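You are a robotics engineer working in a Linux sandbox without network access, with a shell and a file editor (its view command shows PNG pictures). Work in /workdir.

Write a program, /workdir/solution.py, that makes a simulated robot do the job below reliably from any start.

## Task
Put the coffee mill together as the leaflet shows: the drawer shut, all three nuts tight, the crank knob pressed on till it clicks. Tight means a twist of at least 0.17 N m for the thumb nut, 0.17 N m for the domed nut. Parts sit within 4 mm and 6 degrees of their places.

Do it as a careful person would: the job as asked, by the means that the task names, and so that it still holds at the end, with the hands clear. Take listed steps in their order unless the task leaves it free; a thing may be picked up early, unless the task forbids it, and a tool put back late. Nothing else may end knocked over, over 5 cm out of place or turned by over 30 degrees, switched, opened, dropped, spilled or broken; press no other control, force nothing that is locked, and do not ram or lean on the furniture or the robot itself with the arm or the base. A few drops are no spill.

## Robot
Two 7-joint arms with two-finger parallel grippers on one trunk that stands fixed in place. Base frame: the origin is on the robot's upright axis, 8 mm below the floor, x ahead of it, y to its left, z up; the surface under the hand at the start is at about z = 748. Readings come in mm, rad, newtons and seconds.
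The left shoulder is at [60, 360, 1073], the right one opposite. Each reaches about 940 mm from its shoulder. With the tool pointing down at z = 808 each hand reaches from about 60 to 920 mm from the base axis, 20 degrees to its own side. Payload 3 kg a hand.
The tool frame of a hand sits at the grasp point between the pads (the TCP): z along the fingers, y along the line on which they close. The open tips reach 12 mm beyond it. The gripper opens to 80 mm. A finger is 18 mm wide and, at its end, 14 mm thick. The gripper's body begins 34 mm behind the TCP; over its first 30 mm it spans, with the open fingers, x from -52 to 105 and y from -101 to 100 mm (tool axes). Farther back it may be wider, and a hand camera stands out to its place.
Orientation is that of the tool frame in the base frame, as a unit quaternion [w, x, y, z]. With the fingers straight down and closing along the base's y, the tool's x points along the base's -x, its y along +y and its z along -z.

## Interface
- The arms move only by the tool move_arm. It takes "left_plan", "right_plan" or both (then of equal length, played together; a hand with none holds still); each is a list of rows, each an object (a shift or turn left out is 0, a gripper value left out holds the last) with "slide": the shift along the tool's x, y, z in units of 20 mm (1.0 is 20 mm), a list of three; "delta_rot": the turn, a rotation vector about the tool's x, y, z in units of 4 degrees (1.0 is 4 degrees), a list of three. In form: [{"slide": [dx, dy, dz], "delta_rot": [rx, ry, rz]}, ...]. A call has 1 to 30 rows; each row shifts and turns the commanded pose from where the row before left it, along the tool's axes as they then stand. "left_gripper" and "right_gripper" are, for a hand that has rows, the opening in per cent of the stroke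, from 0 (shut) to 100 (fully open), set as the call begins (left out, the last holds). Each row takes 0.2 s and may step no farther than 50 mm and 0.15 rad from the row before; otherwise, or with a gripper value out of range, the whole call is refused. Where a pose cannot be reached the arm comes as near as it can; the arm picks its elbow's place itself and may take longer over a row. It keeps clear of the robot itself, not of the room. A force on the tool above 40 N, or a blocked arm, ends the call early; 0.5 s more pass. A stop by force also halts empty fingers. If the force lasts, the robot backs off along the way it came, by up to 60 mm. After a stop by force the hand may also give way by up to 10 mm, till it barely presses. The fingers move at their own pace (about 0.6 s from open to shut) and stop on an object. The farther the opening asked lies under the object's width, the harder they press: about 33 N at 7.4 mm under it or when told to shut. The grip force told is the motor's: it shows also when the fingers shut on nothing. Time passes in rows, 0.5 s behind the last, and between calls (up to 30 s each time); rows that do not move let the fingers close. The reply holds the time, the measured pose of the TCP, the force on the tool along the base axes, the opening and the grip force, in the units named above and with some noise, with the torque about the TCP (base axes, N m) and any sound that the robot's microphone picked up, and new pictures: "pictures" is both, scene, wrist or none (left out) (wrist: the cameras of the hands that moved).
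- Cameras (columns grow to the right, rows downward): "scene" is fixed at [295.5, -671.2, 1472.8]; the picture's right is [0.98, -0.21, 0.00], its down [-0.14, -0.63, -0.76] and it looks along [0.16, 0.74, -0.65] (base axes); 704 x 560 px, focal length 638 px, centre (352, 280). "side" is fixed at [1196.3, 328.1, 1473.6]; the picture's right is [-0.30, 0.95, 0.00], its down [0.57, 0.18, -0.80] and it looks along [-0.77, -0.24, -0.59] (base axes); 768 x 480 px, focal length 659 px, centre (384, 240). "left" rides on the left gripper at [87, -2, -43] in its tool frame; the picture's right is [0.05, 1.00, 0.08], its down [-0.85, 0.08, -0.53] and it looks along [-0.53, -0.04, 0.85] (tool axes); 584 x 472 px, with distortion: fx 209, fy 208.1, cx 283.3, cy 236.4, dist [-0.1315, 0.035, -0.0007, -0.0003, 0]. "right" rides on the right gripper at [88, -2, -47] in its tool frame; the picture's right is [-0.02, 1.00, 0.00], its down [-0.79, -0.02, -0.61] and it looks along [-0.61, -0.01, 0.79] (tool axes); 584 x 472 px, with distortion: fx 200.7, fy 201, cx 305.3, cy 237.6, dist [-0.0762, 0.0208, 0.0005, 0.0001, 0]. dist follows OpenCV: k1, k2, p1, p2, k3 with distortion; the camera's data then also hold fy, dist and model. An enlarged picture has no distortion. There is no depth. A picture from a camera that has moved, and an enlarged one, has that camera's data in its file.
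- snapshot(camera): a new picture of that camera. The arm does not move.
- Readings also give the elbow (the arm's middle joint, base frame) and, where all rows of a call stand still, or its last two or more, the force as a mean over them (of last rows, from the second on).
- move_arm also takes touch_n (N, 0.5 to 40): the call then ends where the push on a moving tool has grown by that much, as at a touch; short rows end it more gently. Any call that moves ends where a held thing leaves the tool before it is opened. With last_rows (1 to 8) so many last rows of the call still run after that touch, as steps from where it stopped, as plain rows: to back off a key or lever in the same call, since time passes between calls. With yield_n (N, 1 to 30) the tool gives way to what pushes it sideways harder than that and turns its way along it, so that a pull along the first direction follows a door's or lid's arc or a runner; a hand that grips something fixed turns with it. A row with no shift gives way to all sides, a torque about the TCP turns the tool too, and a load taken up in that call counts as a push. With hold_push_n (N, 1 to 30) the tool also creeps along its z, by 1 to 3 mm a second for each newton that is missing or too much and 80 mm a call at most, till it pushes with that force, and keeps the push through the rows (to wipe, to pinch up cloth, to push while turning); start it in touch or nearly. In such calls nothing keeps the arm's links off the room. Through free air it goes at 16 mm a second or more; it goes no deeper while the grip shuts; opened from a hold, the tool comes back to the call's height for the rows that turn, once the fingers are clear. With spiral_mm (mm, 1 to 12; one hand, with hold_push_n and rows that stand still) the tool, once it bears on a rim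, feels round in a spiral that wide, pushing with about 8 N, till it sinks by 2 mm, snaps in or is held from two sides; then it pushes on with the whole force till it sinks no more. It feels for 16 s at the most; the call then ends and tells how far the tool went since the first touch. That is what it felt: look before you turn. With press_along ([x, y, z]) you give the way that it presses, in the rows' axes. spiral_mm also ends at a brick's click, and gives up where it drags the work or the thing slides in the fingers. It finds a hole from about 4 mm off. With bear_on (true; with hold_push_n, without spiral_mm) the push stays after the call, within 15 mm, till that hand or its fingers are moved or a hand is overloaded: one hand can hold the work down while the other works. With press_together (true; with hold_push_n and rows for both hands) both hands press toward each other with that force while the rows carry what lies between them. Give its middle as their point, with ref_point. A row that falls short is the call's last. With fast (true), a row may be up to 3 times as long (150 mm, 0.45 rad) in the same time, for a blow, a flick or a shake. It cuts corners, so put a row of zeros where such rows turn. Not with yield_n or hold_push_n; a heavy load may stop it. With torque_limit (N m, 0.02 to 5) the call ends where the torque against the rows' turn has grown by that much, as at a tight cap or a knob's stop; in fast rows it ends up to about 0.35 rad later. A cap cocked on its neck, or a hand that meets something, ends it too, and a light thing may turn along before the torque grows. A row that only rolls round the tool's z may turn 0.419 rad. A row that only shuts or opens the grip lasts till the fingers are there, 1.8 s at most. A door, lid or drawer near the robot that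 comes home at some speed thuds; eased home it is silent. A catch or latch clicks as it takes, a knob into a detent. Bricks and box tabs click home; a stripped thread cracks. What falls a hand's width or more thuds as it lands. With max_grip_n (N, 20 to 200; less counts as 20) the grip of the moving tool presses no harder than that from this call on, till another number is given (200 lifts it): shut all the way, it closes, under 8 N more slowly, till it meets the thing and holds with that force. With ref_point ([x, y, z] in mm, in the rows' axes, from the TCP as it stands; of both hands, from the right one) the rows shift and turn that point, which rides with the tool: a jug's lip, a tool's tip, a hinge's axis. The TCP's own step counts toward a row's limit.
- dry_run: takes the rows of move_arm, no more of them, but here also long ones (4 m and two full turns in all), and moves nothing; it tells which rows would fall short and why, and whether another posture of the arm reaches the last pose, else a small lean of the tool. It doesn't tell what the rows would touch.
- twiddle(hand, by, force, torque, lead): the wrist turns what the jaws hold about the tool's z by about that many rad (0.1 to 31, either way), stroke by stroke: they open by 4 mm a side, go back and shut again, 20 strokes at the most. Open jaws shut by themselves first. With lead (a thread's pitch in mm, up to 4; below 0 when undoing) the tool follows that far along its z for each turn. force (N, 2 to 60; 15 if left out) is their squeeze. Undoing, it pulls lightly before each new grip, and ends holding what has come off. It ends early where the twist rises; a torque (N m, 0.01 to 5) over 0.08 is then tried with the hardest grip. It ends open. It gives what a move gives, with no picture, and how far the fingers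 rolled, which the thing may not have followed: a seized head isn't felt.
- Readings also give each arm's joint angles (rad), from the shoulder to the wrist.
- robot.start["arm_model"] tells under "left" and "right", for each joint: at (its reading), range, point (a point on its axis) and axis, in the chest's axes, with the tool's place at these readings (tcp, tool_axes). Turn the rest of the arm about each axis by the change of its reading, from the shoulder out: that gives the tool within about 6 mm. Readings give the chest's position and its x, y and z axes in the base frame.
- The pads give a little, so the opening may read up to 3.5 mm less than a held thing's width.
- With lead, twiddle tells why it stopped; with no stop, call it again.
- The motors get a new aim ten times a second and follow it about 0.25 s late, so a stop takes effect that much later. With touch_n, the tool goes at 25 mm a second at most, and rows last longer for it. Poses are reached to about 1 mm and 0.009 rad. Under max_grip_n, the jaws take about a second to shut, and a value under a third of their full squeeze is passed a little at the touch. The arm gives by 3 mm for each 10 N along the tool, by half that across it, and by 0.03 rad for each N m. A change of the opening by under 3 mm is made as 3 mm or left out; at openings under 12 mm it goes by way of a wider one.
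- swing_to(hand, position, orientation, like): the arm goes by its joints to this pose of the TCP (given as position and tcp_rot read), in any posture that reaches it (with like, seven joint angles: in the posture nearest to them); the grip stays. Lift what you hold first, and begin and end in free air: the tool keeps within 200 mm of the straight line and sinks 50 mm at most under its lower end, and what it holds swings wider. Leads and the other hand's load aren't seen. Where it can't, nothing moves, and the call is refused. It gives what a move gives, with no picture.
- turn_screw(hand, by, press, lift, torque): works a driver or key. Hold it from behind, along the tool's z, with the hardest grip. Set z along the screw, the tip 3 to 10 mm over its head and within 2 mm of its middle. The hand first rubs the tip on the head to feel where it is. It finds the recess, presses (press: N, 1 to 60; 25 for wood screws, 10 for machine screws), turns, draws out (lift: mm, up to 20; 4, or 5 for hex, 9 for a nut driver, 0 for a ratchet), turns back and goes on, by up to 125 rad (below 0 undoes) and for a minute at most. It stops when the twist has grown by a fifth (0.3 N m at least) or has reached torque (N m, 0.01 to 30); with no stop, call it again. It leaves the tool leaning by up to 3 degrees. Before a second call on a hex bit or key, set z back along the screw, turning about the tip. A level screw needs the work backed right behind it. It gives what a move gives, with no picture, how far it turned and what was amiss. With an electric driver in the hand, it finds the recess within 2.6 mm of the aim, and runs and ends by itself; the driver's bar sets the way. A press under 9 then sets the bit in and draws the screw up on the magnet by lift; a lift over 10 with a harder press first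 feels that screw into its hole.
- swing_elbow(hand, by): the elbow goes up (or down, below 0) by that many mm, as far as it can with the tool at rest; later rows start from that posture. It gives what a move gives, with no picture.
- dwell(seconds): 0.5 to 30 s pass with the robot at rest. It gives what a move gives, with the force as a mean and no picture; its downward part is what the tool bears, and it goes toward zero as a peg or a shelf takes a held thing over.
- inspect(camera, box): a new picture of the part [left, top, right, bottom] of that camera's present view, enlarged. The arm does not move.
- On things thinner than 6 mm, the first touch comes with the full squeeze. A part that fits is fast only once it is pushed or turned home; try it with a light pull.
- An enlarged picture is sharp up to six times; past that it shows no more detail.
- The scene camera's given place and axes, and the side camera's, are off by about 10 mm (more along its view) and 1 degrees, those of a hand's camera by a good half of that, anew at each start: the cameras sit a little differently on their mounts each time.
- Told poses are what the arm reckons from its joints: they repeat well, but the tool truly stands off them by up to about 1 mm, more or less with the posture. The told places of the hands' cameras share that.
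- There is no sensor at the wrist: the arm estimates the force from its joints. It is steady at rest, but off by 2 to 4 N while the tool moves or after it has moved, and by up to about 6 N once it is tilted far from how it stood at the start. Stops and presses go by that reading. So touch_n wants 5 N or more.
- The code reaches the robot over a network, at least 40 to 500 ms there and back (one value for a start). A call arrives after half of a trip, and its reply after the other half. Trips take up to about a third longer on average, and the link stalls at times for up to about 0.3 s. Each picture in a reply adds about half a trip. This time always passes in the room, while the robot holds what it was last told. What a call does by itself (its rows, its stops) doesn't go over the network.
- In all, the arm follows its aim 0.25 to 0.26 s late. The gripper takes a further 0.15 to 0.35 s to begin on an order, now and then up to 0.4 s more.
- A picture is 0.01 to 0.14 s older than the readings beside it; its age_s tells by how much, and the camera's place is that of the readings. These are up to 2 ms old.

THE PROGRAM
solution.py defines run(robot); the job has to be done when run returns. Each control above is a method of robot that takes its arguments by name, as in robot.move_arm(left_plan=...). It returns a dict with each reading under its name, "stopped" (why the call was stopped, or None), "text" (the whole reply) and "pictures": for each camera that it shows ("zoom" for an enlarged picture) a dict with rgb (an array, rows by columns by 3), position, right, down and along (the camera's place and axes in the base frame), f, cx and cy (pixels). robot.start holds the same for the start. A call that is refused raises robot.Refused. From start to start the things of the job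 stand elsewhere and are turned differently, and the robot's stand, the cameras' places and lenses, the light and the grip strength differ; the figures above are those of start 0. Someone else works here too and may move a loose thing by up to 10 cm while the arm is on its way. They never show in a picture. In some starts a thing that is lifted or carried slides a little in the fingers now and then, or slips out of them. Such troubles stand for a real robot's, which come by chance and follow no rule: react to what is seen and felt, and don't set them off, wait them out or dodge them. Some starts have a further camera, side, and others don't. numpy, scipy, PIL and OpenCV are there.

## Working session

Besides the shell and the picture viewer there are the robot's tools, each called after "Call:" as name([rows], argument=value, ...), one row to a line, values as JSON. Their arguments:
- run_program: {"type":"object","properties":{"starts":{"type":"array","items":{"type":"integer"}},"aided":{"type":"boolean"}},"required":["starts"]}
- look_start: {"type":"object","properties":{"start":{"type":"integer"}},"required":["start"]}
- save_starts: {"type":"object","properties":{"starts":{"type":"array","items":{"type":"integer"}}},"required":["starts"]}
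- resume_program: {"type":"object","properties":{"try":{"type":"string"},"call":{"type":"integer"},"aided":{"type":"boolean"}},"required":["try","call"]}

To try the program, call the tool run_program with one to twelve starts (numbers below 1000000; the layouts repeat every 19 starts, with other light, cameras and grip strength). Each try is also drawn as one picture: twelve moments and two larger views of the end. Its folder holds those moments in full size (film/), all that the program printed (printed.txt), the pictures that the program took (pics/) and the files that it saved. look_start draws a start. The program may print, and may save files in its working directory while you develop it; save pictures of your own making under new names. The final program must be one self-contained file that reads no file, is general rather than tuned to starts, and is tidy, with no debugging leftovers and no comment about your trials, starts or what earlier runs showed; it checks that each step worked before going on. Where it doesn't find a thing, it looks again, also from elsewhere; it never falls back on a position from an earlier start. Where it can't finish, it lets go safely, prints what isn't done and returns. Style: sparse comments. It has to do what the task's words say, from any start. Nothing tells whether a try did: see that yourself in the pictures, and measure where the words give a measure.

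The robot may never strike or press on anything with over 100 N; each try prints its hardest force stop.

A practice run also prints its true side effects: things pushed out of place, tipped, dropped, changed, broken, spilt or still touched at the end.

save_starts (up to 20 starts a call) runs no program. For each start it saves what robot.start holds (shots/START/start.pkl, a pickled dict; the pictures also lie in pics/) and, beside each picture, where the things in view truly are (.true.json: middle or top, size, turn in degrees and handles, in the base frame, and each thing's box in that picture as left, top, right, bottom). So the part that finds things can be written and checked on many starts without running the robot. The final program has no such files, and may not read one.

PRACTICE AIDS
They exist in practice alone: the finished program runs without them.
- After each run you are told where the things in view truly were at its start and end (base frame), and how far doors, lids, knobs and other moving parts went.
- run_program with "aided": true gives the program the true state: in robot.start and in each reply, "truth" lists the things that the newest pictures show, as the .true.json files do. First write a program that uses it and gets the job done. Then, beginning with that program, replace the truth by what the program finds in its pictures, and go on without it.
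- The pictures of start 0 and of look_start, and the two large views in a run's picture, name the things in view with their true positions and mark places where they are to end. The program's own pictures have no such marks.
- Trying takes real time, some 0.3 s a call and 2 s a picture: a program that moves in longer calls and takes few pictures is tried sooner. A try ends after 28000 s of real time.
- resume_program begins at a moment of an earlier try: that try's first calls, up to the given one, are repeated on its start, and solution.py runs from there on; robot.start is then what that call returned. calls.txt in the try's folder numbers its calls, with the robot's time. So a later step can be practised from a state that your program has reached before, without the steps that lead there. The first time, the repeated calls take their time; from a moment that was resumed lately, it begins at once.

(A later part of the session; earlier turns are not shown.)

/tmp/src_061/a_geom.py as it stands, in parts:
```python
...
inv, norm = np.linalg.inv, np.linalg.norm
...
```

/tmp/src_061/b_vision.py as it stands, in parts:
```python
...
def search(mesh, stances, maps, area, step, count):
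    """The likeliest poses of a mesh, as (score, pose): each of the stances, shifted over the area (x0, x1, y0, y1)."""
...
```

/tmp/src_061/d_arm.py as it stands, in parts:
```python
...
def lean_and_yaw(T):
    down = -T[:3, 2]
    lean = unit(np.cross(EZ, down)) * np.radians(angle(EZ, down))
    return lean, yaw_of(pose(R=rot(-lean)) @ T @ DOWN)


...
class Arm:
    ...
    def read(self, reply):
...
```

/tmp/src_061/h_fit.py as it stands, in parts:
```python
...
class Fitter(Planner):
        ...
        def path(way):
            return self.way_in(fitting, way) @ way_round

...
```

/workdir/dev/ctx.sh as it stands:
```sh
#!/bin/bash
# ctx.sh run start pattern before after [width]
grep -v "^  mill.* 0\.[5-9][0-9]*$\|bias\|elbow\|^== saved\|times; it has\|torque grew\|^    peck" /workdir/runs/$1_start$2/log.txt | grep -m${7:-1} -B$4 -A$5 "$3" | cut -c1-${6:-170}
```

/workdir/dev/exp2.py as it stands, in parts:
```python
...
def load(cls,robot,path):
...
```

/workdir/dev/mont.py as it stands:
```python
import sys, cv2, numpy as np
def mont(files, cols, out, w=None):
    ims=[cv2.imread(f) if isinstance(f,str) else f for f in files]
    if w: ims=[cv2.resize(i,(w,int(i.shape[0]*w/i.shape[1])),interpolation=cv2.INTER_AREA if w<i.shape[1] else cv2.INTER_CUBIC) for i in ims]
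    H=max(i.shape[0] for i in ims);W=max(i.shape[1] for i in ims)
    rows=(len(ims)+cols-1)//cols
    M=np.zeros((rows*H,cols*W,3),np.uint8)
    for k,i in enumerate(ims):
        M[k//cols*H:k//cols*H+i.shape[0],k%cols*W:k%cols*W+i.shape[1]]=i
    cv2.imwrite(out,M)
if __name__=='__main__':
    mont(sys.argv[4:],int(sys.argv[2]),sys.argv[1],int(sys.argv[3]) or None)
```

```bash
cd /workdir && cat src/h_fit.py
```

```text
# ---------------------------------------------------------------- fitting the parts

PITCH, TIGHT, NUT_GRIP, BACKLASH = 1.0, 0.24, 26, 5.0


def likeliest(aims, landings):
    """Where to try next for a hole that has been missed so far; it is less sure along the camera's view."""
    grid = np.mgrid[-3:3.01:0.15, -2.1:2.11:0.15].transpose(1, 2, 0)
    chance = (1 + ((grid / [1.3, 0.9]) ** 2).sum(-1)) ** -2.5
    for points, weight in ((aims, 0.25), (landings, 0.75)):
        for point in points:
            chance *= 1 - weight * np.exp(-(norm(grid - point, axis=-1) / 0.42) ** 4)
    return grid.reshape(-1, 2)[cv2.GaussianBlur(chance, (0, 0), 2).argmax()]


def ramp(a, b, step):
    """Angles from a to b that begin gently."""
    done = np.cumsum(np.minimum(step / 3 * np.arange(1, 99), step))
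    return [*(a + np.sign(b - a) * done[done < abs(b - a)]), b]


class Fitter(Planner):
    def look_past_load(self, arm, points):
        view = arm.look(points)
        view.blockers += [(arm.load.mesh, arm.T @ arm.hold)] if arm.load else []
        return view

    def look_at_mill(self, arm):
        points = np.vstack([t.cloud()[::20] for t in self.mill()])
        return self.look_past_load(arm, points[points[:, 2] > self.table + (90 if self.part('ring').seated else 0)])

    def spin(self, degrees):
        """Turns the model of the spindle and of all that turns with it."""
        axis = self.part('spindle').T
        for thing in self.mill():
            if thing.kind in ('spindle', 'setting ring', 'crank', 'domed nut', 'knob'):
                thing.T = axis @ turn(EZ, degrees) @ inv(axis) @ thing.T

    def sight_host(self, host, views):
        lean = 0.3 if self.part('bridge').seated else 1.0
        prior, reach, step = ([0.5, 0.5, 0.2, 0, 0, 3], 3, 4) if host.kind == 'crank' else ([0, 0, 0.2, lean, lean, 6], 2, 15)
        fits = [self.refit(host, views, prior, reach, host.T @ turn(EZ, step * k)) for k in (0, -1, 1, -2, 2, 3)]
        host.T = clearly_better(best_fit(fits), fits[0])[0]
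        print('  host', ps(inv(self.case.T) @ host.T), apply(inv(self.case.T) @ host.T, [0, 0, 140]), [(round(yaw_of(T)), round(float(q), 2)) for T, q in fits], true('spindle'))  #DEV

    def way_in(self, fitting, way):
        """The part's pose when it has that far still to go, on whatever it is threaded onto."""
        T = self.case.T @ short_of(fitting._replace(seat=self.sized(fitting.seat)), way)
        host = fitting.host and self.part(fitting.host).T
        if fitting.kind == 'lid':
            T = T @ shift(y=np.interp(way, [0, 5.5, 12], [0, -1, 3]))  # past the bridge, then inside the hopper's rim
        elif fitting.host == 'crank':
            T[:2, 3] = apply(host, np.array([CRANK_PIN_X, 0, 20]) * self.scale)[:2]
        elif fitting.host:
            T[:2, 3] = apply(host, [0, 0, T[2, 3] - host[2, 3]])[:2]
        return T @ turn(EZ, wrap(yaw_of(host) - yaw_of(T), 90)) if fitting.kind in ('setting ring', 'crank') else T

    def halts(self, fitting):
        """Where the part may come to rest on its way in; a drawer that is half out droops, a spindle off its bearing leans."""
        ledge = self.on_case(shift(0, -CASE_LEDGE, CASE_FLOOR))
        poses = [ledge @ turn(EX, 4 * (fitting.kind == 'drawer' and way > 50)) @ inv(ledge) @ self.way_in(fitting, way)
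                 for way in np.arange(0, fitting.depth, 4)]
        if fitting.kind == 'spindle':
            poses += [self.on_case(turn(EZ, yaw) @ LEANING_SPINDLE) for yaw in range(0, 360, 9)]
        return poses

    def line_up(self, arm, fitting, path):
        """Brings the load before its place, and looks how the two stand."""
        depth = fitting.depth * self.scale
        aside = 26 * (fitting.kind in ('bridge', 'crank'))
        before = (lambda: shift(z=4) @ path(depth + 17)) if fitting.kind == 'drawer' else (lambda: path(depth + 10))
        height = max(50, self.table + 190 - before()[2, 3])
        self.travel(arm, arm.drawn_in(shift(z=height) @ before() @ inv(arm.hold) @ shift(y=aside)))
        self.check_hold(arm)
        views = [self.look_at_mill(arm)]
        self.sight_mill(views, 4)
        size = 50 if fitting.kind in ('drawer', 'ring', 'spindle', 'hopper', 'lid') else 18
        near = apply(path(0.0), block(-size, size, -size, size, -5, min(depth, 50) + 5).V)
        views.append(self.look_past_load(arm, near))
        arm.move(before() @ inv(arm.hold) @ shift(y=aside), 12)
        views.append(self.look_past_load(arm, near))
        self.sight_mill(views)
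        if fitting.host:
            self.sight_host(self.part(fitting.host), views[1:])
        self.check_hold(arm)

    def lower(self, arm, fitting, path, pecks=16, lift=3.0):
        """Lowers the load along its path, feeling round where it meets an edge; tells how far it has still to go."""
        across = np.array([unit(np.cross(EZ, arm.T[:3, 1])), unit(arm.T[:3, 1] * [1, 1, 0])])
        depth, spread, offset, twist = fitting.depth * self.scale, fitting.spread, np.zeros(2), 0.0

        def tool(way):
            return pose(spread * offset @ across) @ path(way) @ turn(EZ, twist) @ inv(arm.hold)

        def left():
            return (arm.T @ arm.hold - path(0.0))[2, 3]

        def aside():
            return across @ (arm.T @ arm.hold - path(left()))[:3, 3] / spread

        above, start = (tool(min(depth + way, left())) for way in (8, 2.5))
        arm.go(between(arm.aim, above, 4) + between(above, start, 2))
        arm.home_in(start, point=arm.hold[:3, 3], tries=2)
        for _ in range(5):
            arm.follow([tool(way) for way in np.arange(left() - 1, fitting.release - 4, -1.5)], touch_n=7)
            edge, aims, landings, drift = left(), [offset], [aside()], np.zeros(2)
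            print('  down to', round(edge, 2), aside(), arm.force, now())  #DEV
            if edge < fitting.release + fitting.slack:
                break
            for peck in range(pecks if edge > depth - 4 else pecks // 2):
                aims.append(likeliest(aims, landings))
                offset, twist = aims[-1] - drift, fitting.play * (0, 1, -1, 2, -2)[peck % 5]
                lifted = shift(z=tool(edge + lift)[2, 3] - arm.aim[2, 3]) @ arm.aim
                down = [tool(edge + way) for way in (lift, 1.5, 0, -1.5, -3)]
                arm.go([lifted, *between(lifted, down[0], 8), *down], rest=0)
                landings.append(aside())
                drift += (aside() - aims[-1]) / (peck + 3)
                print('    peck', round(edge - left(), 2), offset, aside(), twist, arm.force)  #DEV
                if left() < edge - 1.6:
                    break
            else:
                break
        return left()

    def straddle(self, arm, fitting, path):
        """Gets the bridge over the shoulder of the loose spindle by sight, then onto the studs; tells the way left."""
        spindle, shoulder = self.part('spindle'), SPINDLE_SHOULDER * self.scale * EZ
        for _ in range(14):
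            left = self.lower(arm, fitting._replace(release=17.5 * self.scale, play=0.0), path, 4)
            if left < 19.7 * self.scale:
                spindle.T = self.on_case(LEAFLET[2].seat) @ turn(EZ, yaw_of(spindle.T) - yaw_of(self.case.T))
                arm.move(shift(z=1.3) @ arm.T, 2)
                return self.lower(arm, fitting, path, 24, 1.5)
            spindle.T = shift(z=(arm.T @ arm.hold)[2, 3] - apply(spindle.T, shoulder)[2]) @ spindle.T
            arm.move(shift(z=3) @ arm.T, 3)
            view = self.look_past_load(arm, apply(arm.T @ arm.hold, block(-12, 12, -12, 12, 0, 32).V))
            leans = [turn(EX, a) @ turn(EY, b) for a, b, _ in [(0, 0, 0), *circle(1, 0, 6)]]
            spindle.T = best_fit(self.refit(spindle, [view], [0, 0, 0, 2, 2, 2], 2, spindle.T @ lean) for lean in leans)[0]
            print('  in hole', apply(inv(arm.T @ arm.hold) @ spindle.T, shoulder), apply(inv(self.case.T) @ spindle.T, shoulder))  #DEV
        return left

    def tip_in(self, arm, fitting, path):
        """Dips one side of the ring into its hole, brings it up to the wall and lowers the other; tells the way left."""
        depth, cloud = fitting.depth * self.scale, self.cloud(arm.load)

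        def tool(side, deep, aside, tilt):
            T = path(depth - deep)
            return pose(T[:3, 3] + aside * side) @ turn(np.cross(EZ, side), tilt) @ pose(R=T) @ inv(arm.hold)

        back = unit(np.cross(arm.T[:3, 1], EZ))
        side = max(back, -back, key=lambda side: min(self.room(arm, tool(side, 2, 1, 7), arm.width, cloud), 3))
        course = [tool(side, *at) for at in ((-5, -1.5, 7), (-0.6, -1.5, 7), (0.3, 1.8, 7), (4, 1.8, 4), (7, 0.5, 0),
                                             (depth + 3, 0.3, 0))]
        arm.go(between(arm.aim, course[0], 3, 0.03))
        arm.home_in(course[0], point=arm.hold[:3, 3], tries=2)
        for _ in range(3):
            rest = [T for A, B in zip(course, course[1:]) for T in between(A, B, 1.2, 0.02)]
            arm.follow([T for T in rest if (T @ arm.hold)[2, 3] < (arm.T @ arm.hold)[2, 3] + 0.3], touch_n=10)
            left = (arm.T @ arm.hold - path(0.0))[2, 3]
            print('  down to', round(left, 2), side @ back, inv(arm.T)[:3, :3] @ (arm.T @ arm.hold - path(left))[:3, 3], arm.force, now())  #DEV
            if left < fitting.slack:
                break
        return left

    def slide_in(self, arm, fitting, path):
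        """Enters the drawer by one corner, squares it and slides it in; tells how far it has still to go."""
        depth, side = fitting.depth * self.scale, np.sign(arm.grip.G[0, 3])
        corner = shift(side * DRAWER_HALF * self.scale, depth)

        def tool(deep, aside, z, askew=0.0):
            lean = turn(EZ, 7 * side * askew) @ turn(EY, 1.5 * side * askew) @ turn(EX, -1 - askew)
            return path(depth - deep) @ corner @ shift(side * aside, 0, z) @ lean @ inv(corner) @ inv(arm.hold)

        def deep():
            return depth + (inv(path(0.0)) @ arm.T @ arm.hold)[1, 3]

        for aside, z in ((1.2, -1.0), (3.0, -2.0), (0.0, 0.0)):
            course = [tool(-3.5, aside - 4, 4, 1), tool(-3.5, aside - 4, z, 1), tool(5, aside - 4, z, 1),
                      tool(6, aside, z, 1), tool(8, aside, z), tool(14, aside / 2, z / 2)]
            arm.go(between(arm.aim, course[0], 3, 0.03))
            arm.home_in(course[0], point=(arm.hold @ corner)[:3, 3], tries=2)
            arm.follow([T for A, B in zip(course, course[1:]) for T in between(A, B, 1.5, 0.015)], touch_n=10)
            self.sight_mill([self.look_at_mill(arm)], 1.5, [shift(y=y) for y in (0, 4, 8, 12)], 5)
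            print('  drawer in', round(deep(), 1), arm.force)  #DEV
            if deep() > 9:
                arm.touch(tool(depth - fitting.release * self.scale, 0, 0), 10, 3)
                return depth - deep()
            arm.move(tool(-7, 0, 0), 3)
            arm.move(tool(-12, 0, 4), 3)
            self.check_hold(arm)
        return depth

    def look_over(self, arm, thing, *starts, moves=(np.eye(4),)):
        """Looks at a part from where the hand is and from higher up; tells whether it is near one of the poses."""
        views = [arm.look(thing.corners(20))]
        arm.move(arm.drawn_in(shift(z=55) @ arm.aim), 14)
        views += [arm.look(thing.corners(20)), self.look_at_mill(arm)]
        starts = [inv(self.case.T) @ T for T in (thing.T, *starts)]
        for view in views:
            view.blockers.append(thing.solid)
        self.sight_mill(views, 3, moves)
        if thing.kind == 'knob':
            self.sight_host(self.part('crank'), views)
        for view in views:
            view.blockers.pop()
        prior = [1.5, 1.5, 0.3, 0.2, 0.2, 1] if thing.kind == 'drawer' else [1.5, 1.5, 3, 2, 2, 4]
        fits = [self.refit(thing, views[:2], prior, 3, self.case.T @ T) for T in starts]
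        thing.T, quality = best_fit(fits)
        print('  over', thing.kind, ps(inv(self.case.T) @ thing.T), [round(float(q), 2) for _, q in fits], true(thing.kind, self, thing))  #DEV
        return quality + thing.leeway > MILL_FIT

    def off_seat(self, thing, fitting):
        """How far the part is short of its seat, how far beside its way there, and how much it leans."""
        off = inv(self.way_in(fitting, 0.0)) @ thing.T
        way = (short_of(fitting, 1.0) - fitting.seat)[:3, 3]
        return off[:3, 3] @ way, norm(np.cross(off[:3, 3], way)), angle(off[:3, 2], EZ)

    def in_place(self, thing, fitting):
        short, beside, lean = self.off_seat(thing, fitting)
        loose_fit = fitting.slack > 3
        return (-3 < short < fitting.slack + 0.5 and beside < (8 if fitting.kind == 'drawer' else 3)
                and lean < (12 if loose_fit else 5.5) and all(arm.load is not thing for arm in self.arms))

    def put_on(self, thing, fitting):
        hold = self.fetch(thing, fitting)
        arm, way_round = hold.arm, pose(R=inv(self.on_case(fitting.seat)) @ hold.T)

        def path(way):
            return self.way_in(fitting, way) @ way_round

        self.line_up(arm, fitting, path)
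        thing.guesses = [inv(self.case.T) @ T @ way_round for T in self.halts(fitting)]
        ways_in = {'drawer': self.slide_in, 'ring': self.tip_in, 'spindle': partial(self.lower, pecks=32),
                   'bridge': self.straddle, 'lid': partial(self.lower, pecks=6)}
        left, depth = ways_in.get(fitting.kind, self.lower)(arm, fitting, path), fitting.depth * self.scale
        if left > {'spindle': 4.5, 'bridge': 15.0, 'lid': 4.0}.get(fitting.kind, depth - 2.2):
            arm.go([path(way) @ inv(arm.hold) for way in np.arange(left + 3, max(left, depth) + 16, 3)])
            raise Trouble(f'the {thing.kind} did not go in')
        self.let_go(arm, hold.opening)
        if not self.look_over(arm, thing, *self.case.T @ thing.guesses):
            raise Trouble(f'the {thing.kind} is not where it was let go', thing)
        print(' mounted', thing.kind, np.array(self.off_seat(thing, fitting)), now())  #DEV

    def mount(self, fitting):
        thing = self.next_part(fitting)
        if not self.in_place(thing, fitting):
            if fitting.kind == 'drawer' and not self.roomy:
                self.make_room()
            self.put_on(thing, fitting)
        if not self.in_place(thing, fitting):
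            raise Trouble(f'the {thing.kind} is not in its place')
        if fitting.slack < 3 and fitting.kind not in ('spindle', 'crank'):
            self.level(thing)
        thing.seated = True
        return thing

    def level(self, thing):
        seat = self.on_case(next(f.seat for f in LEAFLET if f.kind == thing.kind))
        thing.T = shift(*thing.T[:2, 3], seat[2, 3]) @ turn(EZ, yaw_of(thing.T))

    def slide_home(self, arm, drawer, fitting):
        """Lifts the drawer level by its knob, so that it passes under the bar in the case, and slides it home."""
        knob, hold, site = self.sized(pose(DRAWER_KNOB)), inv(arm.T) @ drawer.T, self.case.T

        def tool(way):
            lift = np.interp(way, [0, 40], [1, 3])
            return self.way_in(fitting, way) @ knob @ shift(z=lift) @ turn(EX, -lift / 2) @ inv(knob) @ inv(hold)

        way = self.off_seat(drawer, fitting)[0]
        arm.go(between(arm.aim, tool(way + 2), 1.5, 0.02))
        if way > 46:
            stopped = arm.touch(tool(42), 10, 2)
            self.sight_mill([self.look_at_mill(arm)], 1.5, [shift(y=y) for y in (0, 4, 8, 12)], 5)
            if stopped or self.case.T is not site:
                return
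        arm.touch(tool(-3.5), 12, 2)
        print('  pushed', ps(inv(tool(0)) @ arm.T), arm.force)  #DEV

    def shut(self, drawer, fitting):
        arms = self.pushers(self.case.T, self.cloud(drawer, self.case), 1)
        if not arms:
            self.make_room()
            raise Trouble('there was no room to push the drawer')
        arm, width, drawer.seated = arms[0], WAISTS['drawer'][0][3] * self.scale, False
        self.travel(arm, shift(z=38) @ self.on_case(short_of(fitting, 66) @ AT_DRAWER_KNOB), width + 12)
        views = [self.look_at_mill(arm), arm.look(apply(self.case.T, block(-50, 50, -170, -50, 0, 60).V))]
        self.sight_mill(views[:1], 4)
        drawer.T, quality = best_fit(self.refit(drawer, views[1:], [1, 2, 2, 2, 0.3, 1.5], 3, T, T) for T in self.halts(fitting))
        print('  drawer at', ps(inv(self.case.T) @ drawer.T), round(quality, 2), true('drawer', self, drawer))  #DEV
        T = drawer.T @ self.sized(AT_DRAWER_KNOB)
        course = between(arm.aim, shift(z=22) @ T, 5) + between(shift(z=22) @ T, T, 3)
        if quality + self.case.leeway < MILL_FIT or not arm.follow(course, touch_n=10):
            raise Trouble('the hand did not get to the knob of the drawer', self.case)
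        arm.home_in(T, tries=2)
        arm.fingers(0)
        print('  knob width', arm.width)  #DEV
        if abs(arm.width - width) < 3:
            self.slide_home(arm, drawer, fitting)
        arm.fingers(width + 9)
        arm.move(pose(35 * EZ - 15 * self.case.T[:3, 1]) @ arm.T, 6)
        if not self.look_over(arm, drawer, *self.halts(fitting)) or self.off_seat(drawer, fitting)[0] > 2.2:
            raise Trouble('the drawer is not shut')
        drawer.seated = self.closed = True

    def come_over(self, arm, thing, yaw, opening):
        """Brings the hand over a part of the mill and finds just where it is."""
        top = apply(thing.T, [0, 0, thing.mesh.V[:, 2].max() + TIP])
        self.travel(arm, tool_pose(top + 75 * EZ, yaw), 45)
        views = [self.look_at_mill(arm), arm.look(thing.corners(16))]
        self.sight_mill(views[:1], 4)
        top = apply(thing.T, [0, 0, thing.mesh.V[:, 2].max() + TIP])
        arm.move(tool_pose(top + 16 * EZ, yaw), 14)
        views.append(arm.look(thing.corners(16)))
        self.sight_mill(views)
        fits = [self.refit(thing, views[1:], [1, 1, 2, 1, 1, 0], 2, shift(z=z) @ thing.T) for z in (0, -3, -6, 3)]
        thing.T, quality = clearly_better(best_fit(fits), fits[0])
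        print('  come over', ps(inv(self.case.T) @ thing.T), round(quality, 2))  #DEV
        if quality + self.case.leeway < MILL_FIT:
            raise Trouble(f'the {thing.kind} is not where it was', self.case)
        arm.fingers(opening)

    def handiest(self, thing, lift):
        """The arm that stands most easily over a part."""
        p = thing.middle + lift * EZ
        return min(self.arms, key=lambda arm: arm.strain(tool_pose(p, arm.easy_yaw(p))) + arm.miss(pose(p))[0] / 500)

    def screw(self, arm, nut, fitting, first, last):
        """Runs the nut down in strokes between two yaws; tells whether it then stands the twist that makes it tight."""
        seat, height = self.way_in(fitting, 0.0)[:3, 3], max(self.off_seat(nut, fitting)[0], 0)
        grip = self.grips[nut.kind][0]

        def tool(yaw):
            return tool_pose(seat + (max(height - 0.6, 0) + grip.G[2, 3]) * EZ, yaw)

        def stroke(end, step, **limit):
            arm.follow([arm.aim, *map(tool, ramp(first, end, step))], rest=0, grip=0, max_grip_n=NUT_GRIP, **limit)
            held, stopped, yaw = arm.width, arm.stopped, first + wrap(lean_and_yaw(arm.aim)[1] - first + 160) - 160
            print('   stroke', round(first - yaw), round(height, 1), arm.width, arm.force, arm.torque[2], bool(stopped))  #DEV
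            if abs(held - grip.width) > 3.5 or stopped and 'torque' not in stopped:
                raise Trouble(f'the fingers lost the {nut.kind}')
            arm.go([arm.aim, *map(tool, ramp(yaw, first, 23.5))], rest=0, grip=grip.width + 7)
            return bool(stopped)

        if arm.touch(tool(first), 10, 3) and arm.miss(tool(first))[0] > 2:
            raise Trouble(f'the fingers met something by the {nut.kind}')
        arm.home_in(tool(first), tries=2)
        while height > -0.4:
            stroke(last, 23.5)
            height -= PITCH * (first - last) / 360
        for _ in range(int(900 / (first - last))):
            if all(stroke(first - 60, 6, torque_limit=TIGHT) for _ in range(2)):
                for _ in range(2):
                    stroke(first - 80, 10)  # the pads slip before the thread is harmed
                return True
            stroke(last, 23.5)
        return False

    def tighten(self, nut, fitting):
        opening = self.grips[nut.kind][0].width + 7
        if nut.kind == 'thumb nut':
            arm, sweep, stud = self.handiest(nut, 100), 130, self.sized(fitting.seat)
            yaw = arm.easy_yaw(nut.middle)
            moves = [stud @ turn(EZ, -a) @ inv(stud) for a in range(0, 45, 4)]  # a tight nut may take the mill along
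        else:
            teams = list(self.teams(self.case.T, yaw_of(self.part('crank').T)))
            if not teams:
                raise Trouble('found no way to hold the crank')
            _, arm, yaw = min(teams, key=lambda team: team[0] + 2 * sum(abs(wrap(team[2] - b)) < 12 for b in self.posts))
            sweep, moves = 40, [np.eye(4)]
            self.posts.append(yaw)
        self.come_over(arm, nut, yaw, opening)
        other = self.other(arm)
        if fitting.host:
            self.fly(other, shift(z=30) @ self.post(self.case.T, yaw, 80), 0)
            other.move(self.post(self.case.T, yaw, 30), 12)
            other.move(self.post(self.case.T, yaw), 6)
            print('  post', other.miss(self.post(self.case.T, yaw)), other.force)  #DEV
        above = arm.aim
        try:
            arm.move(tool_pose(above[:3, 3], yaw + sweep))
            tight = self.screw(arm, nut, fitting, yaw + sweep, yaw - sweep)
        finally:
            arm.fingers(opening)
            lifted = pose(above[:3, 3], arm.aim)
            arm.go(between(arm.aim, lifted, 8) + arm.arc(lifted, above, 8))
            if fitting.host:
                other.move(self.post(self.case.T, yaw - 5, 30), 6)
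                other.move(shift(z=30) @ self.post(self.case.T, yaw, 80), 12)
                self.fly(other, self.berth(other, nut.middle))
                self.spin(yaw + 13 - yaw_of(self.part('crank').T))
                self.level(self.part('crank'))
        before, nut.T = nut.T, self.way_in(fitting, 0.0)
        seen = self.look_over(arm, nut, before, shift(z=3) @ nut.T, moves=moves)
        if not seen or self.off_seat(nut, fitting)[0] > 1.5 or not tight:
            raise Trouble(f'the {nut.kind} is not tight')

    def sight_crank(self, arm):
        crank, axis = self.part('crank'), self.part('spindle').T
        view = arm.look(apply(self.case.T, circle(100 * self.scale, 185 * self.scale)))
        prior = [0.4, 0.4, 0.3, 0, 0, 5]
        T, quality = self.refit(crank, [view], prior, 8)
        if quality < SURE_FIT:
            starts = (axis @ turn(EZ, yaw) @ inv(axis) @ crank.T for yaw in range(0, 360, 6))
            T, quality = best_fit(fit(crank.mesh, T, [view], prior, 5, [self.part('domed nut').solid]) for T in starts)
        self.spin(yaw_of(T) - yaw_of(crank.T))
        print('  crank', ps(inv(self.case.T) @ T), round(quality, 2), true('crank'), true('spindle'), true('setting ring'), true('case'))  #DEV

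    def point_crank(self):
        """Turns the crank, by the tight domed nut, the way that the leaflet shows."""
        nut, grip = self.part('domed nut'), self.grips['domed nut'][0]
        arm = self.handiest(nut, 110)
        for within in (1.0, 1.0, 1.2, 1.5, 1.8, 3.0):
            p, yaw = apply(nut.T, grip.G[:3, 3]), arm.easy_yaw(nut.middle)
            self.travel(arm, tool_pose(p + 105 * EZ, yaw), 45)
            self.sight_crank(arm)
            self.sight_mill([self.look_at_mill(arm)], 3)
            error = wrap(yaw_of(self.case.T) + BACKLASH / 5 - yaw_of(self.part('crank').T))
            if abs(error) < within:
                return
            self.come_over(arm, nut, yaw - error / 2, grip.width + 7)
            p = apply(nut.T, grip.G[:3, 3])
            arm.touch(tool_pose(p, yaw - error / 2), 10, 3)
            arm.go([arm.aim] + [tool_pose(p, yaw + error * k) for k in -np.cos(np.linspace(0, np.pi, int(abs(error) / 5) + 4)) / 2],
                   rest=3, grip=0, max_grip_n=NUT_GRIP)
            arm.fingers(grip.width + 7)
            self.spin(error)
            arm.move(shift(z=35) @ arm.aim, 8)
        raise Trouble('the crank does not point the way of the leaflet')

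    def press(self, knob, fitting):
        arm = self.handiest(knob, 100)
        yaw = arm.easy_yaw(knob.middle)
        self.come_over(arm, knob, yaw, 0)
        seat = self.way_in(fitting, 0.0)
        home = tool_pose(apply(seat, [0, 0, knob.mesh.V[:, 2].max() + TIP]), yaw)
        arm.home_in(shift(z=self.off_seat(knob, fitting)[0] + 4) @ home, tries=2)
        for force in (14, 22, 31):
            arm.touch(shift(z=-20) @ home, force)
            clicked = 'snap' in arm.text or 'click' in arm.text
            print('  pressed', force, (arm.T - home)[:3, 3], arm.force)  #DEV
            if clicked:
                break
        arm.move(shift(z=30) @ home, 6)
        before, knob.T = knob.T, seat
        if not self.look_over(arm, knob, before) or self.off_seat(knob, fitting)[0] > (2.5 if clicked else 1.0):
            raise Trouble('the knob has not clicked on')
```

```bash
cd /workdir && cat > /tmp/a.py <<'E'
import glob,re,pickle,numpy as np,os
np.set_printoptions(precision=0,suppress=True)
n=0;tot=0;ws=0
for f in sorted(glob.glob('runs/0[3-6]*/log.txt')):
    L=open(f).read().split('\n'); d=os.path.dirname(f)
    if not any(l.startswith('calib') for l in L): continue
    tot+=1; ws+=any('held thing left' in l for l in L)
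    for i,l in enumerate(L):
        if 'held thing left' in l and l.startswith('   >'):
            tk=next((x for x in L[i::-1] if x.startswith('take')),''); kind=' '.join(tk.split()[1:]).split(' left')[0].split(' right')[0]
            pos=lambda x: np.array(re.search(r'\[(.*?)\]',x).group(1).split(),float)[:2]
            a=next((x for x in L[i::-1] if x.startswith('  see '+kind)),None)
            j=next((k for k in range(i,len(L)) if L[k].startswith(('take '+kind,'push '+kind,'FAILED'))),len(L)-1)
            b=next((x for x in L[j:j+4] if x.startswith('  see '+kind)),None) or next((x for x in L[j:i:-1] if x.startswith('  see '+kind)),None)
            s=next((x for x in L[i:] if x.startswith('== saved')),None)
            if not(a and b and s): print(d[5:],kind,'?'); continue
            S=pickle.load(open(f'{d}/state_{s.split()[2]}.pkl','rb')); c=S['things'][0][2][:2,3]
            print(d[5:],kind,re.search(r'row \d+',l).group(0),'from',pos(a)-c,'to',pos(b)-c,'moved',round(np.linalg.norm(pos(a)-pos(b))),'r',round(np.linalg.norm(pos(b)-c)))
print(tot,ws)
E
python3 /tmp/a.py
```

```text
030_start1 lid row 11 from [-134. -164.] to [ -99. -154.] moved 37 r 183
030_start8 thumb nut row 5 from [-177. -171.] to [ -74. -153.] moved 105 r 170
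032_start0 domed nut ?
032_start1 domed nut ?
032_start1 domed nut ?
032_start1 domed nut ?
032_start1 crank ?
032_start1 lid ?
032_start1 lid ?
034_start22 drawer ?
034_start23 drawer row 12 from [-233. -138.] to [-176. -254.] moved 130 r 309
035_start32 domed nut row 8 from [-238. -243.] to [ -99. -283.] moved 144 r 300
035_start33 ring row 17 from [ 60. 237.] to [-199.  -15.] moved 362 r 200
035_start33 spindle row 4 from [-256.  142.] to [-259.  128.] moved 15 r 289
035_start33 lid row 6 from [ -87. -339.] to [ -86. -339.] moved 1 r 350
035_start41 drawer row 6 from [-139. -282.] to [-139. -286.] moved 4 r 318
036_start45 ring row 9 from [-211.   -2.] to [-187.   70.] moved 76 r 199
038_start53 ring row 5 from [129. 292.] to [134. 283.] moved 10 r 313
039_start35 lid row 13 from [ -62. -298.] to [ -63. -380.] moved 82 r 386
039_start38 setting ring row 24 from [128.   5.] to [ 88. 282.] moved 280 r 296
039_start38 drawer row 10 from [-135. -178.] to [-170. -183.] moved 35 r 249
043_start79 drawer row 4 from [-107. -230.] to [-103. -222.] moved 9 r 245
043_start79 lid row 4 from [ -54. -474.] to [ -58. -454.] moved 21 r 458
043_start85 drawer row 5 from [-220.  164.] to [-209.  193.] moved 32 r 284
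043_start85 setting ring row 6 from [-210. -129.] to [-209. -129.] moved 1 r 246
043_start85 crank row 6 from [-324. -350.] to [-324. -344.] moved 6 r 473
043_start87 lid row 5 from [-175. -422.] to [-149. -423.] moved 26 r 449
046_start104 drawer row 6 from [-188.  126.] to [-187.  125.] moved 1 r 225
046_start104 lid row 5 from [-193. -232.] to [-191. -234.] moved 3 r 302
046_start104 knob row 18 from [-156. -410.] to [   2. -326.] moved 179 r 326
046_start96 thumb nut row 12 from [-186.  111.] to [-164.   95.] moved 28 r 190
046_start96 thumb nut row 5 from [-165.   95.] to [-164.   93.] moved 2 r 189
046_start96 crank row 5 from [ -83. -211.] to [ -91. -226.] moved 18 r 244
046_start98 drawer row 11 from [-202.  338.] to [-202.  338.] moved 0 r 394
046_start98 ring row 4 from [169.  40.] to [180.  20.] moved 23 r 181
046_start98 domed nut row 9 from [-122. -297.] to [ -60. -215.] moved 103 r 223
046_start99 thumb nut row 19 from [-296. -138.] to [-142.  -80.] moved 165 r 163
046_start99 lid row 11 from [ -67. -456.] to [ -85. -338.] moved 120 r 348
046_start99 knob row 4 from [-246. -316.] to [-239. -402.] moved 87 r 468
052_start108 ring row 9 from [ 35. 147.] to [ 21. 212.] moved 66 r 213
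052_start111 setting ring row 8 from [ 230. -301.] to [ 183. -203.] moved 109 r 273
052_start113 thumb nut ?
061_start140 lid row 6 from [ -58. -352.] to [ -46. -354.] moved 11 r 357
061_start141 thumb nut row 4 from [-179. -171.] to [-120. -153.] moved 62 r 194
061_start141 thumb nut row 6 from [-160. -114.] to [-132. -133.] moved 34 r 188
061_start141 domed nut row 15 from [-134. -414.] to [ -35. -255.] moved 188 r 257
061_start145 lid row 17 from [-119. -337.] to [  10. -367.] moved 132 r 367
061_start146 thumb nut row 8 from [-239. -513.] to [-183. -490.] moved 61 r 523
061_start146 lid row 15 from [-126. -589.] to [-119. -459.] moved 130 r 474
061_start148 sleeve row 6 from [125. -10.] to [139.  -6.] moved 14 r 139
87 28
```

```bash
cd /workdir && dev/ctx.sh 061 145 "n=720 fit" 22 50 230
```

```text
   stroke 80 2.8 20.5 [ 1.3 -0.1 -0.8] 0.07 False
   stroke 80 2.5 20.0 [-0.2  0.3 -1.1] 0.19 False
   stroke 80 2.3 20.0 [-0.1 -0.6 -1.3] 0.27 False
   stroke 80 2.1 20.5 [ 2.7  0.1 -0.7] 0.28 False
   stroke 80 1.9 20.7 [ 1.3  0.  -1. ] 0.21 False
   stroke 80 1.6 20.5 [ 0.7 -1.2 -1.2] 0.27 False
   stroke 80 1.4 20.0 [ 0.4 -0.6 -0.5] 0.28 False
   stroke 80 1.2 20.0 [ 1.1 -0.4  0.1] 0.23 False
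   stroke 80 1.0 20.5 [ 1.1 -0.6 -1.6] 0.34 False
   stroke 80 0.8 20.7 [ 0.6 -0.1 -0.2] 0.24 False
   stroke 80 0.5 20.5 [ 1.   0.3 -0.6] 0.2 False
   stroke 80 0.3 20.0 [ 2.3 -0.5 -0.9] 0.09 False
   stroke 80 0.1 20.0 [ 1.2 -0.7  0.1] 0.27 False
   stroke 80 -0.1 20.0 [ 2.5 -0.2 -0.6] 0.29 False
   stroke 80 -0.4 20.0 [ 4.6 -0.9  0.4] 0.54 False
   stroke 9 -0.6 20.0 [ 0.1 -0.3  0.7] 0.24 True
   stroke 7 -0.6 20.0 [ 0.6  0.  -0.8] 0.13 True
   stroke 80 -0.6 20.2 [ 1.5 -0.2 -1.4] 0.0 False
   stroke 80 -0.6 20.2 [ 1.2 -0.6 -0.6] 0.21 False
   > 1462.8 right the right forearm leant on something, up to 29 N | stopped in row 16 (right hand): the arm was blocked (forearm on something outside); the commanded pose is now the measured one
fit_part>tighten>fly>go
the right arm stopped: the arm was blocked; trying again
!! TROUBLE t=1463 n=720 fit_part 
   > 1463.9 left the right forearm leant on something, up to 14 N
   > 1466.5 left the right forearm leant on something, up to 14 N
   > 1469.7 left the right forearm leant on something, up to 14 N
   > 1470.8 right the right forearm leant on something, up to 12 N
   > 1472.0 right the right forearm leant on something, up to 27 N
   > 1474.4 right the right forearm leant on something, up to 58 N | hardest press of base, trunk or arm so far: 57 N | stopped (right hand): the arm was blocked (forearm on something outside); the commanded pose is now the measur
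   > 1477.0 right the right forearm leant on something, up to 61 N | hardest press of base, trunk or arm so far: 61 N | stopped in row 3 (right hand): the arm was blocked; the commanded pose is now the measured one
the right arm stopped: the arm was blocked; trying again
!! TROUBLE t=1477 n=727 recover>find_again>vantage>travel>fly>go 
   > 1478.1 left hardest press of base, trunk or arm so far: 61 N
   > 1479.3 right hardest press of base, trunk or arm so far: 61 N
   > 1480.4 right hardest press of base, trunk or arm so far: 61 N
   > 1485.6 right hardest press of base, trunk or arm so far: 61 N
   > 1488.0 left hardest press of base, trunk or arm so far: 61 N
   > 1493.7 left hardest press of base, trunk or arm so far: 61 N
   > 1498.5 left hardest press of base, trunk or arm so far: 61 N
  on mill? [ -0.15   0.03 183.56] yaw 0.4 tilt 0.2 0.68
   > 1503.5 left hardest press of base, trunk or arm so far: 61 N
   > 1508.9 right hardest press of base, trunk or arm so far: 61 N
   > 1511.7 right hardest press of base, trunk or arm so far: 61 N
  come over [ -0.28  -0.18 184.09] yaw 0.4 tilt 0.2 0.7
   > 1514.1 right hardest press of base, trunk or arm so far: 61 N
   > 1518.2 left hardest press of base, trunk or arm so far: 61 N
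   > 1519.2 left left hand out of reach, approached as far as the arm can: row 1 | hardest press of base, trunk or arm so far: 61 N
   > 1521.2 left hardest press of base, trunk or arm so far: 61 N
   > 1523.3 left hardest press of base, trunk or arm so far: 61 N
  post (np.float64(0.391506776538134), np.float64(0.21322397259620218)) [-0.2  0.2  0.3]
   > 1525.5 right hardest press of base, trunk or arm so far: 61 N
   > 1528.6 right hardest press of base, trunk or arm so far: 61 N
   > 1529.8 right hardest press of base, trunk or arm so far: 61 N
   > 1531.0 right hardest press of base, trunk or arm so far: 61 N
   > 1533.3 right hardest press of base, trunk or arm so far: 61 N
   stroke 80 0.3 20.7 [ 0.9 -1.1  0.4] -0.28 False
   > 1535.9 right hardest press of base, trunk or arm so far: 61 N
   > 1538.3 right hardest press of base, trunk or arm so far: 61 N
   stroke 80 0.1 20.0 [-0.1 -1.7  1.4] -0.16 False
   > 1540.7 right hardest press of base, trunk or arm so far: 61 N
   > 1543.0 right hardest press of base, trunk or arm so far: 61 N
   stroke 80 -0.1 20.2 [ 0.3 -0.9  2.1] -0.25 False
   > 1545.2 right hardest press of base, trunk or arm so far: 61 N
   > 1547.7 right hardest press of base, trunk or arm so far: 61 N
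   stroke 80 -0.4 20.5 [-1.6 -3.   0.9] -0.03 False
   > 1549.9 right hardest press of base, trunk or arm so far: 61 N
   stroke 7 -0.6 20.5 [ 0.8 -0.2  0.9] -0.2 True
   > 1553.4 right hardest press of base, trunk or arm so far: 61 N
   stroke 26 -0.6 20.3 [ 1.4 -0.1  1. ] -0.06 True
   > 1558.3 right hardest press of base, trunk or arm so far: 61 N
   > 1561.5 right hardest press of base, trunk or arm so far: 61 N
   stroke 80 -0.6 20.7 [1.  0.9 1.8] -0.02 False
   > 1563.6 right hardest press of base, trunk or arm so far: 61 N
```

```bash
cd /workdir && grep -n "nut" runs/061_start147/log.txt | grep -v "over\|mounted" | head -90 | cut -c1-170;  grep -n "inhand" runs/061_start147/log.txt | awk -F' vs' '{print $1}' | awk '$(NF-1)<0.45'
```

```text
27: find domed nut [([442.0, -123.0], 0.48), ([727.0, -238.0], 0.46), ([640.0, -333.0], 0.44)]
28:  see domed nut [ 441.2  -115.64  748.57] yaw 109.9 tilt 139.0 0.26 0.08
29:  see domed nut [ 722.53 -241.83  743.72] yaw 1.0 tilt 1.3 0.5 -0.16
30: find thumb nut [([442.0, -123.0], 0.68), ([727.0, -239.0], 0.64), ([641.0, -334.0], 0.48)]
31: find thumb nut [([727.0, -239.0], 0.64), ([641.0, -334.0], 0.48), ([445.0, -121.0], 0.33)]
145:take thumb nut left 1.0 lean 0 open 14 t=644 n=315
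146:  see thumb nut [ 442.89 -123.08  731.7 ] yaw -88.9 tilt 0.0 0.63 -0.42
147:  see thumb nut [ 442.84 -122.22  732.87] yaw -86.0 tilt 0.7 0.6 -0.34
182:carry domed nut to [456.   -92.   731.47] yaw 75.0 tilt 0.0
183:take domed nut right 1.5 lean 1 open 14 t=834 n=391
184:  see domed nut [ 719.46 -240.89  743.71] yaw 33.6 tilt 1.3 0.44 -0.15
185:  see domed nut [ 719.87 -240.21  738.43] yaw 33.1 tilt 0.6 0.41 -0.12
189:the domed nut has slipped; trying again
192:carry domed nut to [456.   -92.   731.47] yaw 75.0 tilt 0.0
193:  other thumb nut [('[ 643.15 -321.58  743.8 ] yaw 55.5 tilt 90.0', np.float64(0.09))]
194: find domed nut [([459.0, -84.0], 0.42), ([453.0, -86.0], 0.4), ([461.0, -88.0], 0.4)]
195:  see domed nut [456.79 -89.8  743.83] yaw 1.4 tilt 1.3 0.5 -0.2
196:take thumb nut right 1.0 lean 0 open 14 t=898 n=422
197:  see thumb nut [ 726.95 -238.76  731.6 ] yaw 59.9 tilt 0.0 -0.14 -0.0
198:the thumb nut is not where it was; trying again
201: find thumb nut [([641.0, -334.0], 0.58), ([641.0, -334.0], 0.57), ([647.0, -330.0], 0.37)]
202:  see thumb nut [ 642.48 -331.59  744.68] yaw 179.1 tilt 180.0 0.4 0.0
203: find thumb nut [([641.0, -334.0], 0.58), ([641.0, -334.0], 0.57)]
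204:  see thumb nut [ 642.4  -331.34  744.71] yaw -179.3 tilt 180.0 0.39 0.0
205:  other domed nut [('[457.96 -84.03 731.46] yaw -0.0 tilt 0.0', np.float64(0.45))]
206: find thumb nut [([456.0, -82.0], 0.56), ([459.0, -82.0], 0.54), ([640.0, -333.0], 0.49)]
207:  see thumb nut [457.72 -83.97 731.47] yaw 1.1 tilt 0.0 0.41 -0.36
208:  see thumb nut [ 642.47 -331.92  744.67] yaw -178.0 tilt 180.0 0.4 0.0
209:  see thumb nut [845.13 -94.8  743.83] yaw 92.8 tilt 90.0 0.23 -0.02
210: find thumb nut [([456.0, -82.0], 0.56), ([459.0, -82.0], 0.54), ([640.0, -333.0], 0.49)]
211:  see thumb nut [457.52 -83.97 731.47] yaw 1.3 tilt 0.0 0.39 -0.37
212:  see thumb nut [ 642.42 -331.52  744.68] yaw -178.7 tilt 180.0 0.38 0.0
213:  see thumb nut [711.1  -31.96 747.85] yaw -178.5 tilt 90.0 0.13 -0.06
214:  other domed nut [('[458.46 -84.42 731.52] yaw 0.1 tilt 0.0', np.float64(0.47))]
215: find thumb nut [([457.0, -82.0], 0.58), ([458.0, -83.0], 0.56), ([641.0, -334.0], 0.52)]
218:  see thumb nut [457.62 -83.91 732.26] yaw 2.0 tilt 1.2 0.32 -0.32
219:  see thumb nut [ 642.38 -331.79  744.69] yaw -178.9 tilt 180.0 0.37 0.0
220:  see thumb nut [855.08 -84.45 743.83] yaw 89.8 tilt 90.0 0.22 -0.04
221:  see thumb nut [805.42 -42.25 743.78] yaw 83.3 tilt 90.0 0.06 0.0
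222:  see thumb nut [460.09 -24.71 743.8 ] yaw -178.5 tilt 90.0 0.2 0.0
223: find thumb nut [([457.0, -82.0], 0.58), ([458.0, -83.0], 0.56), ([641.0, -334.0], 0.52)]
224:  see thumb nut [457.35 -83.52 731.48] yaw 1.8 tilt 0.0 0.23 -0.32
225:  see thumb nut [ 642.71 -331.71  744.69] yaw 178.5 tilt 180.0 0.41 0.0
226:the thumb nut is nowhere to be seen; trying again
229: find thumb nut [([641.0, -334.0], 0.6), ([641.0, -334.0], 0.57), ([647.0, -330.0], 0.38)]
230:  see thumb nut [ 642.5  -331.65  744.69] yaw -179.4 tilt 180.0 0.4 0.0
231:carry thumb nut to [ 679.61 -243.61  747.34] yaw -45.0 tilt 110.0
232:take thumb nut right 4.8 lean 25 open 14 t=1061 n=526
233:  see thumb nut [ 645.74 -329.15  744.69] yaw -128.4 tilt 180.0 0.44 0.0
234:  see thumb nut [ 648.36 -324.75  744.7 ] yaw -127.6 tilt 180.0 0.27 0.0
235:the thumb nut is not where it was; trying again
238: find thumb nut [([644.0, -332.0], 0.54), ([639.0, -334.0], 0.46), ([649.0, -324.0], 0.34)]
239:  see thumb nut [ 642.24 -331.39  744.74] yaw -178.8 tilt 180.0 0.38 0.0
240: find thumb nut [([644.0, -332.0], 0.54), ([639.0, -334.0], 0.46)]
241:  see thumb nut [ 642.28 -331.62  744.7 ] yaw -177.9 tilt 180.0 0.39 0.0
242:  other domed nut [('[458.22 -84.69 731.44] yaw 0.3 tilt 0.0', np.float64(0.45))]
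243: find thumb nut [([456.0, -83.0], 0.57), ([459.0, -82.0], 0.53), ([640.0, -334.0], 0.48)]
244:  see thumb nut [457.83 -83.67 731.48] yaw 0.1 tilt 0.0 0.41 -0.36
245:carry domed nut to [408.   196.   731.47] yaw 105.0 tilt 0.0
246:take domed nut right 1.4 lean 1 open 14 t=1122 n=570
247:  see domed nut [455.9  -91.21 743.83] yaw 75.3 tilt 1.3 0.44 -0.16
248:  see domed nut [455.52 -90.77 738.96] yaw 75.5 tilt 0.4 0.43 -0.15
252:the domed nut has slipped; trying again
255:carry domed nut to [408.   196.   731.47] yaw 105.0 tilt 0.0
256: find domed nut [([407.0, 202.0], 0.43), ([408.0, 199.0], 0.41), ([402.0, 203.0], 0.4)]
257:  see domed nut [407.94 198.17 744.35] yaw 2.7 tilt 1.2 0.48 -0.16
258:take thumb nut left 1.0 lean 0 open 14 t=1183 n=602
261:  see thumb nut [457.55 -84.08 731.48] yaw -89.8 tilt 0.0 -0.14 -0.0
262:the thumb nut is not where it was; trying again
265: find thumb nut [([511.0, -60.0], 0.3), ([535.0, -143.0], 0.29)]
266:  see thumb nut [518.06 -57.83 743.76] yaw -168.9 tilt 90.0 0.34 -0.09
267:  see thumb nut [ 532.29 -117.32  743.76] yaw 13.2 tilt 90.0 0.18 -0.01
268: find thumb nut [([616.0, -34.0], 0.53), ([685.0, -32.0], 0.52), ([686.0, -47.0], 0.48)]
269:  see thumb nut [618.44 -47.37 747.82] yaw -85.9 tilt 90.0 0.19 -0.04
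270:  see thumb nut [686.34 -30.16 747.82] yaw 92.5 tilt 90.0 0.28 0.01
271:  other domed nut [('[401.63 203.34 748.63] yaw -177.9 tilt 139.0', np.float64(0.43))]
272: find thumb nut [([407.0, 204.0], 0.58), ([405.0, 205.0], 0.53), ([641.0, -334.0], 0.46)]
275:  see thumb nut [406.58 204.39 731.55] yaw 0.5 tilt 0.0 0.43 -0.35
276:carry domed nut to [576.   364.   731.47] yaw -45.0 tilt 0.0
277:take domed nut left 1.4 lean 1 open 14 t=1273 n=654
278:  see domed nut [407.45 203.53 744.34] yaw -72.0 tilt 1.2 0.12 0.02
279:the domed nut is not where it was; trying again
282: find domed nut []
283: find domed nut []
284: find domed nut [([644.0, -334.0], 0.54), ([638.0, -333.0], 0.48), ([650.0, -333.0], 0.44)]
285:  see domed nut [ 642.44 -332.71  731.47] yaw -0.3 tilt 0.0 0.64 -0.32
286:take thumb nut left 1.0 lean 0 open 14 t=1331 n=694
287:  see thumb nut [406.82 203.12 731.56] yaw -75.6 tilt 0.0 0.65 -0.35
288:  see thumb nut [406.68 204.33 732.67] yaw -75.8 tilt 0.6 0.6 -0.35
410:take domed nut right 1.0 lean 0 open 14 t=1856 n=948
188:  inhand [0.16 0.53 0.28] yaw -0.2 tilt 1.1 0.3 21.9
251:  inhand [0.11 0.03 0.09] yaw -0.2 tilt 1.0 0.28 21.9
```

```bash
cd /workdir && cat > /tmp/a.py <<'E'
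exec(open('dev/off.py').read())
for n in (720,727):
    S=pickle.load(open(f'runs/061_start145/state_{n}.pkl','rb'))
    print(n,S['middle'],S['table'],S['things'][0][2][:3,3])
    for told,q,el,w in S['at']: print('  ',told[:3,3],lean_and_yaw(told),q,el,w)
E
python3 /tmp/a.py; ls runs/061_start145/film; grep -l "leant on" runs/*/log.txt;  sed -n 712,730p runs/061_start145/calls.txt; grep -h "leant on" runs/0[4-6]*/log.txt | cut -c1-150 | awk '{print $4,$5,$6,$7,$8,$9,$10}' | sort | uniq -c
```

```text
720 138.53398478201578 749.8618130623968 [551.21 184.63 749.46]
   [551.2 185.1 986.2] (array([-0.,  0.,  0.]), np.float64(-109.3775731207336)) [-0.44  0.04  0.79  2.27 -0.04  0.84 -1.54] [ 149.   337.8 1386.1] 28.1
   [ 413.5 -327.6 1117.2] (array([ 0.1 , -0.04,  0.  ]), np.float64(9.422433373340542)) [-2.32  0.85  2.5   2.57 -0.41  1.27  0.3 ] [ -36.  -537.1 1330. ] 0.0
727 138.53398478201578 749.8618130623968 [551.21 184.63 749.46]
   [ 550.4  184.5 1065.3] (array([-0.,  0.,  0.]), np.float64(-109.28411484068982)) [-0.43 -0.1   0.75  2.17  0.08  1.05 -1.62] [ 109.1  319.9 1393.1] 28.1
   [ 398.8 -338.3 1131.4] (array([ 0.07, -0.02,  0.  ]), np.float64(5.50717380651653)) [-2.4   0.86  2.58  2.56 -0.36  1.34  0.33] [ -53.9 -521.9 1331.9] 0.0
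00_0s.png
01_41s.png
02_80s.png
03_223s.png
04_316s.png
05_439s.png
06_604s.png
07_831s.png
08_1079s.png
09_1333s.png
10_1561s.png
11_1753s.png
runs/061_start145/log.txt
712 1442.7 s move_arm
713 1445.0 s move_arm
714 1448.2 s move_arm
715 1450.3 s move_arm
716 1451.5 s move_arm
717 1454.6 s move_arm
718 1456.8 s move_arm
719 1458.7 s move_arm
720 1462.8 s move_arm
721 1463.9 s move_arm
722 1466.5 s move_arm
723 1469.7 s move_arm
724 1470.8 s move_arm
725 1472.0 s move_arm
726 1474.4 s swing_to
727 1477.0 s move_arm
728 1478.1 s move_arm
729 1479.3 s move_arm
730 1480.4 s move_arm
      8 the right forearm leant on something, up
```

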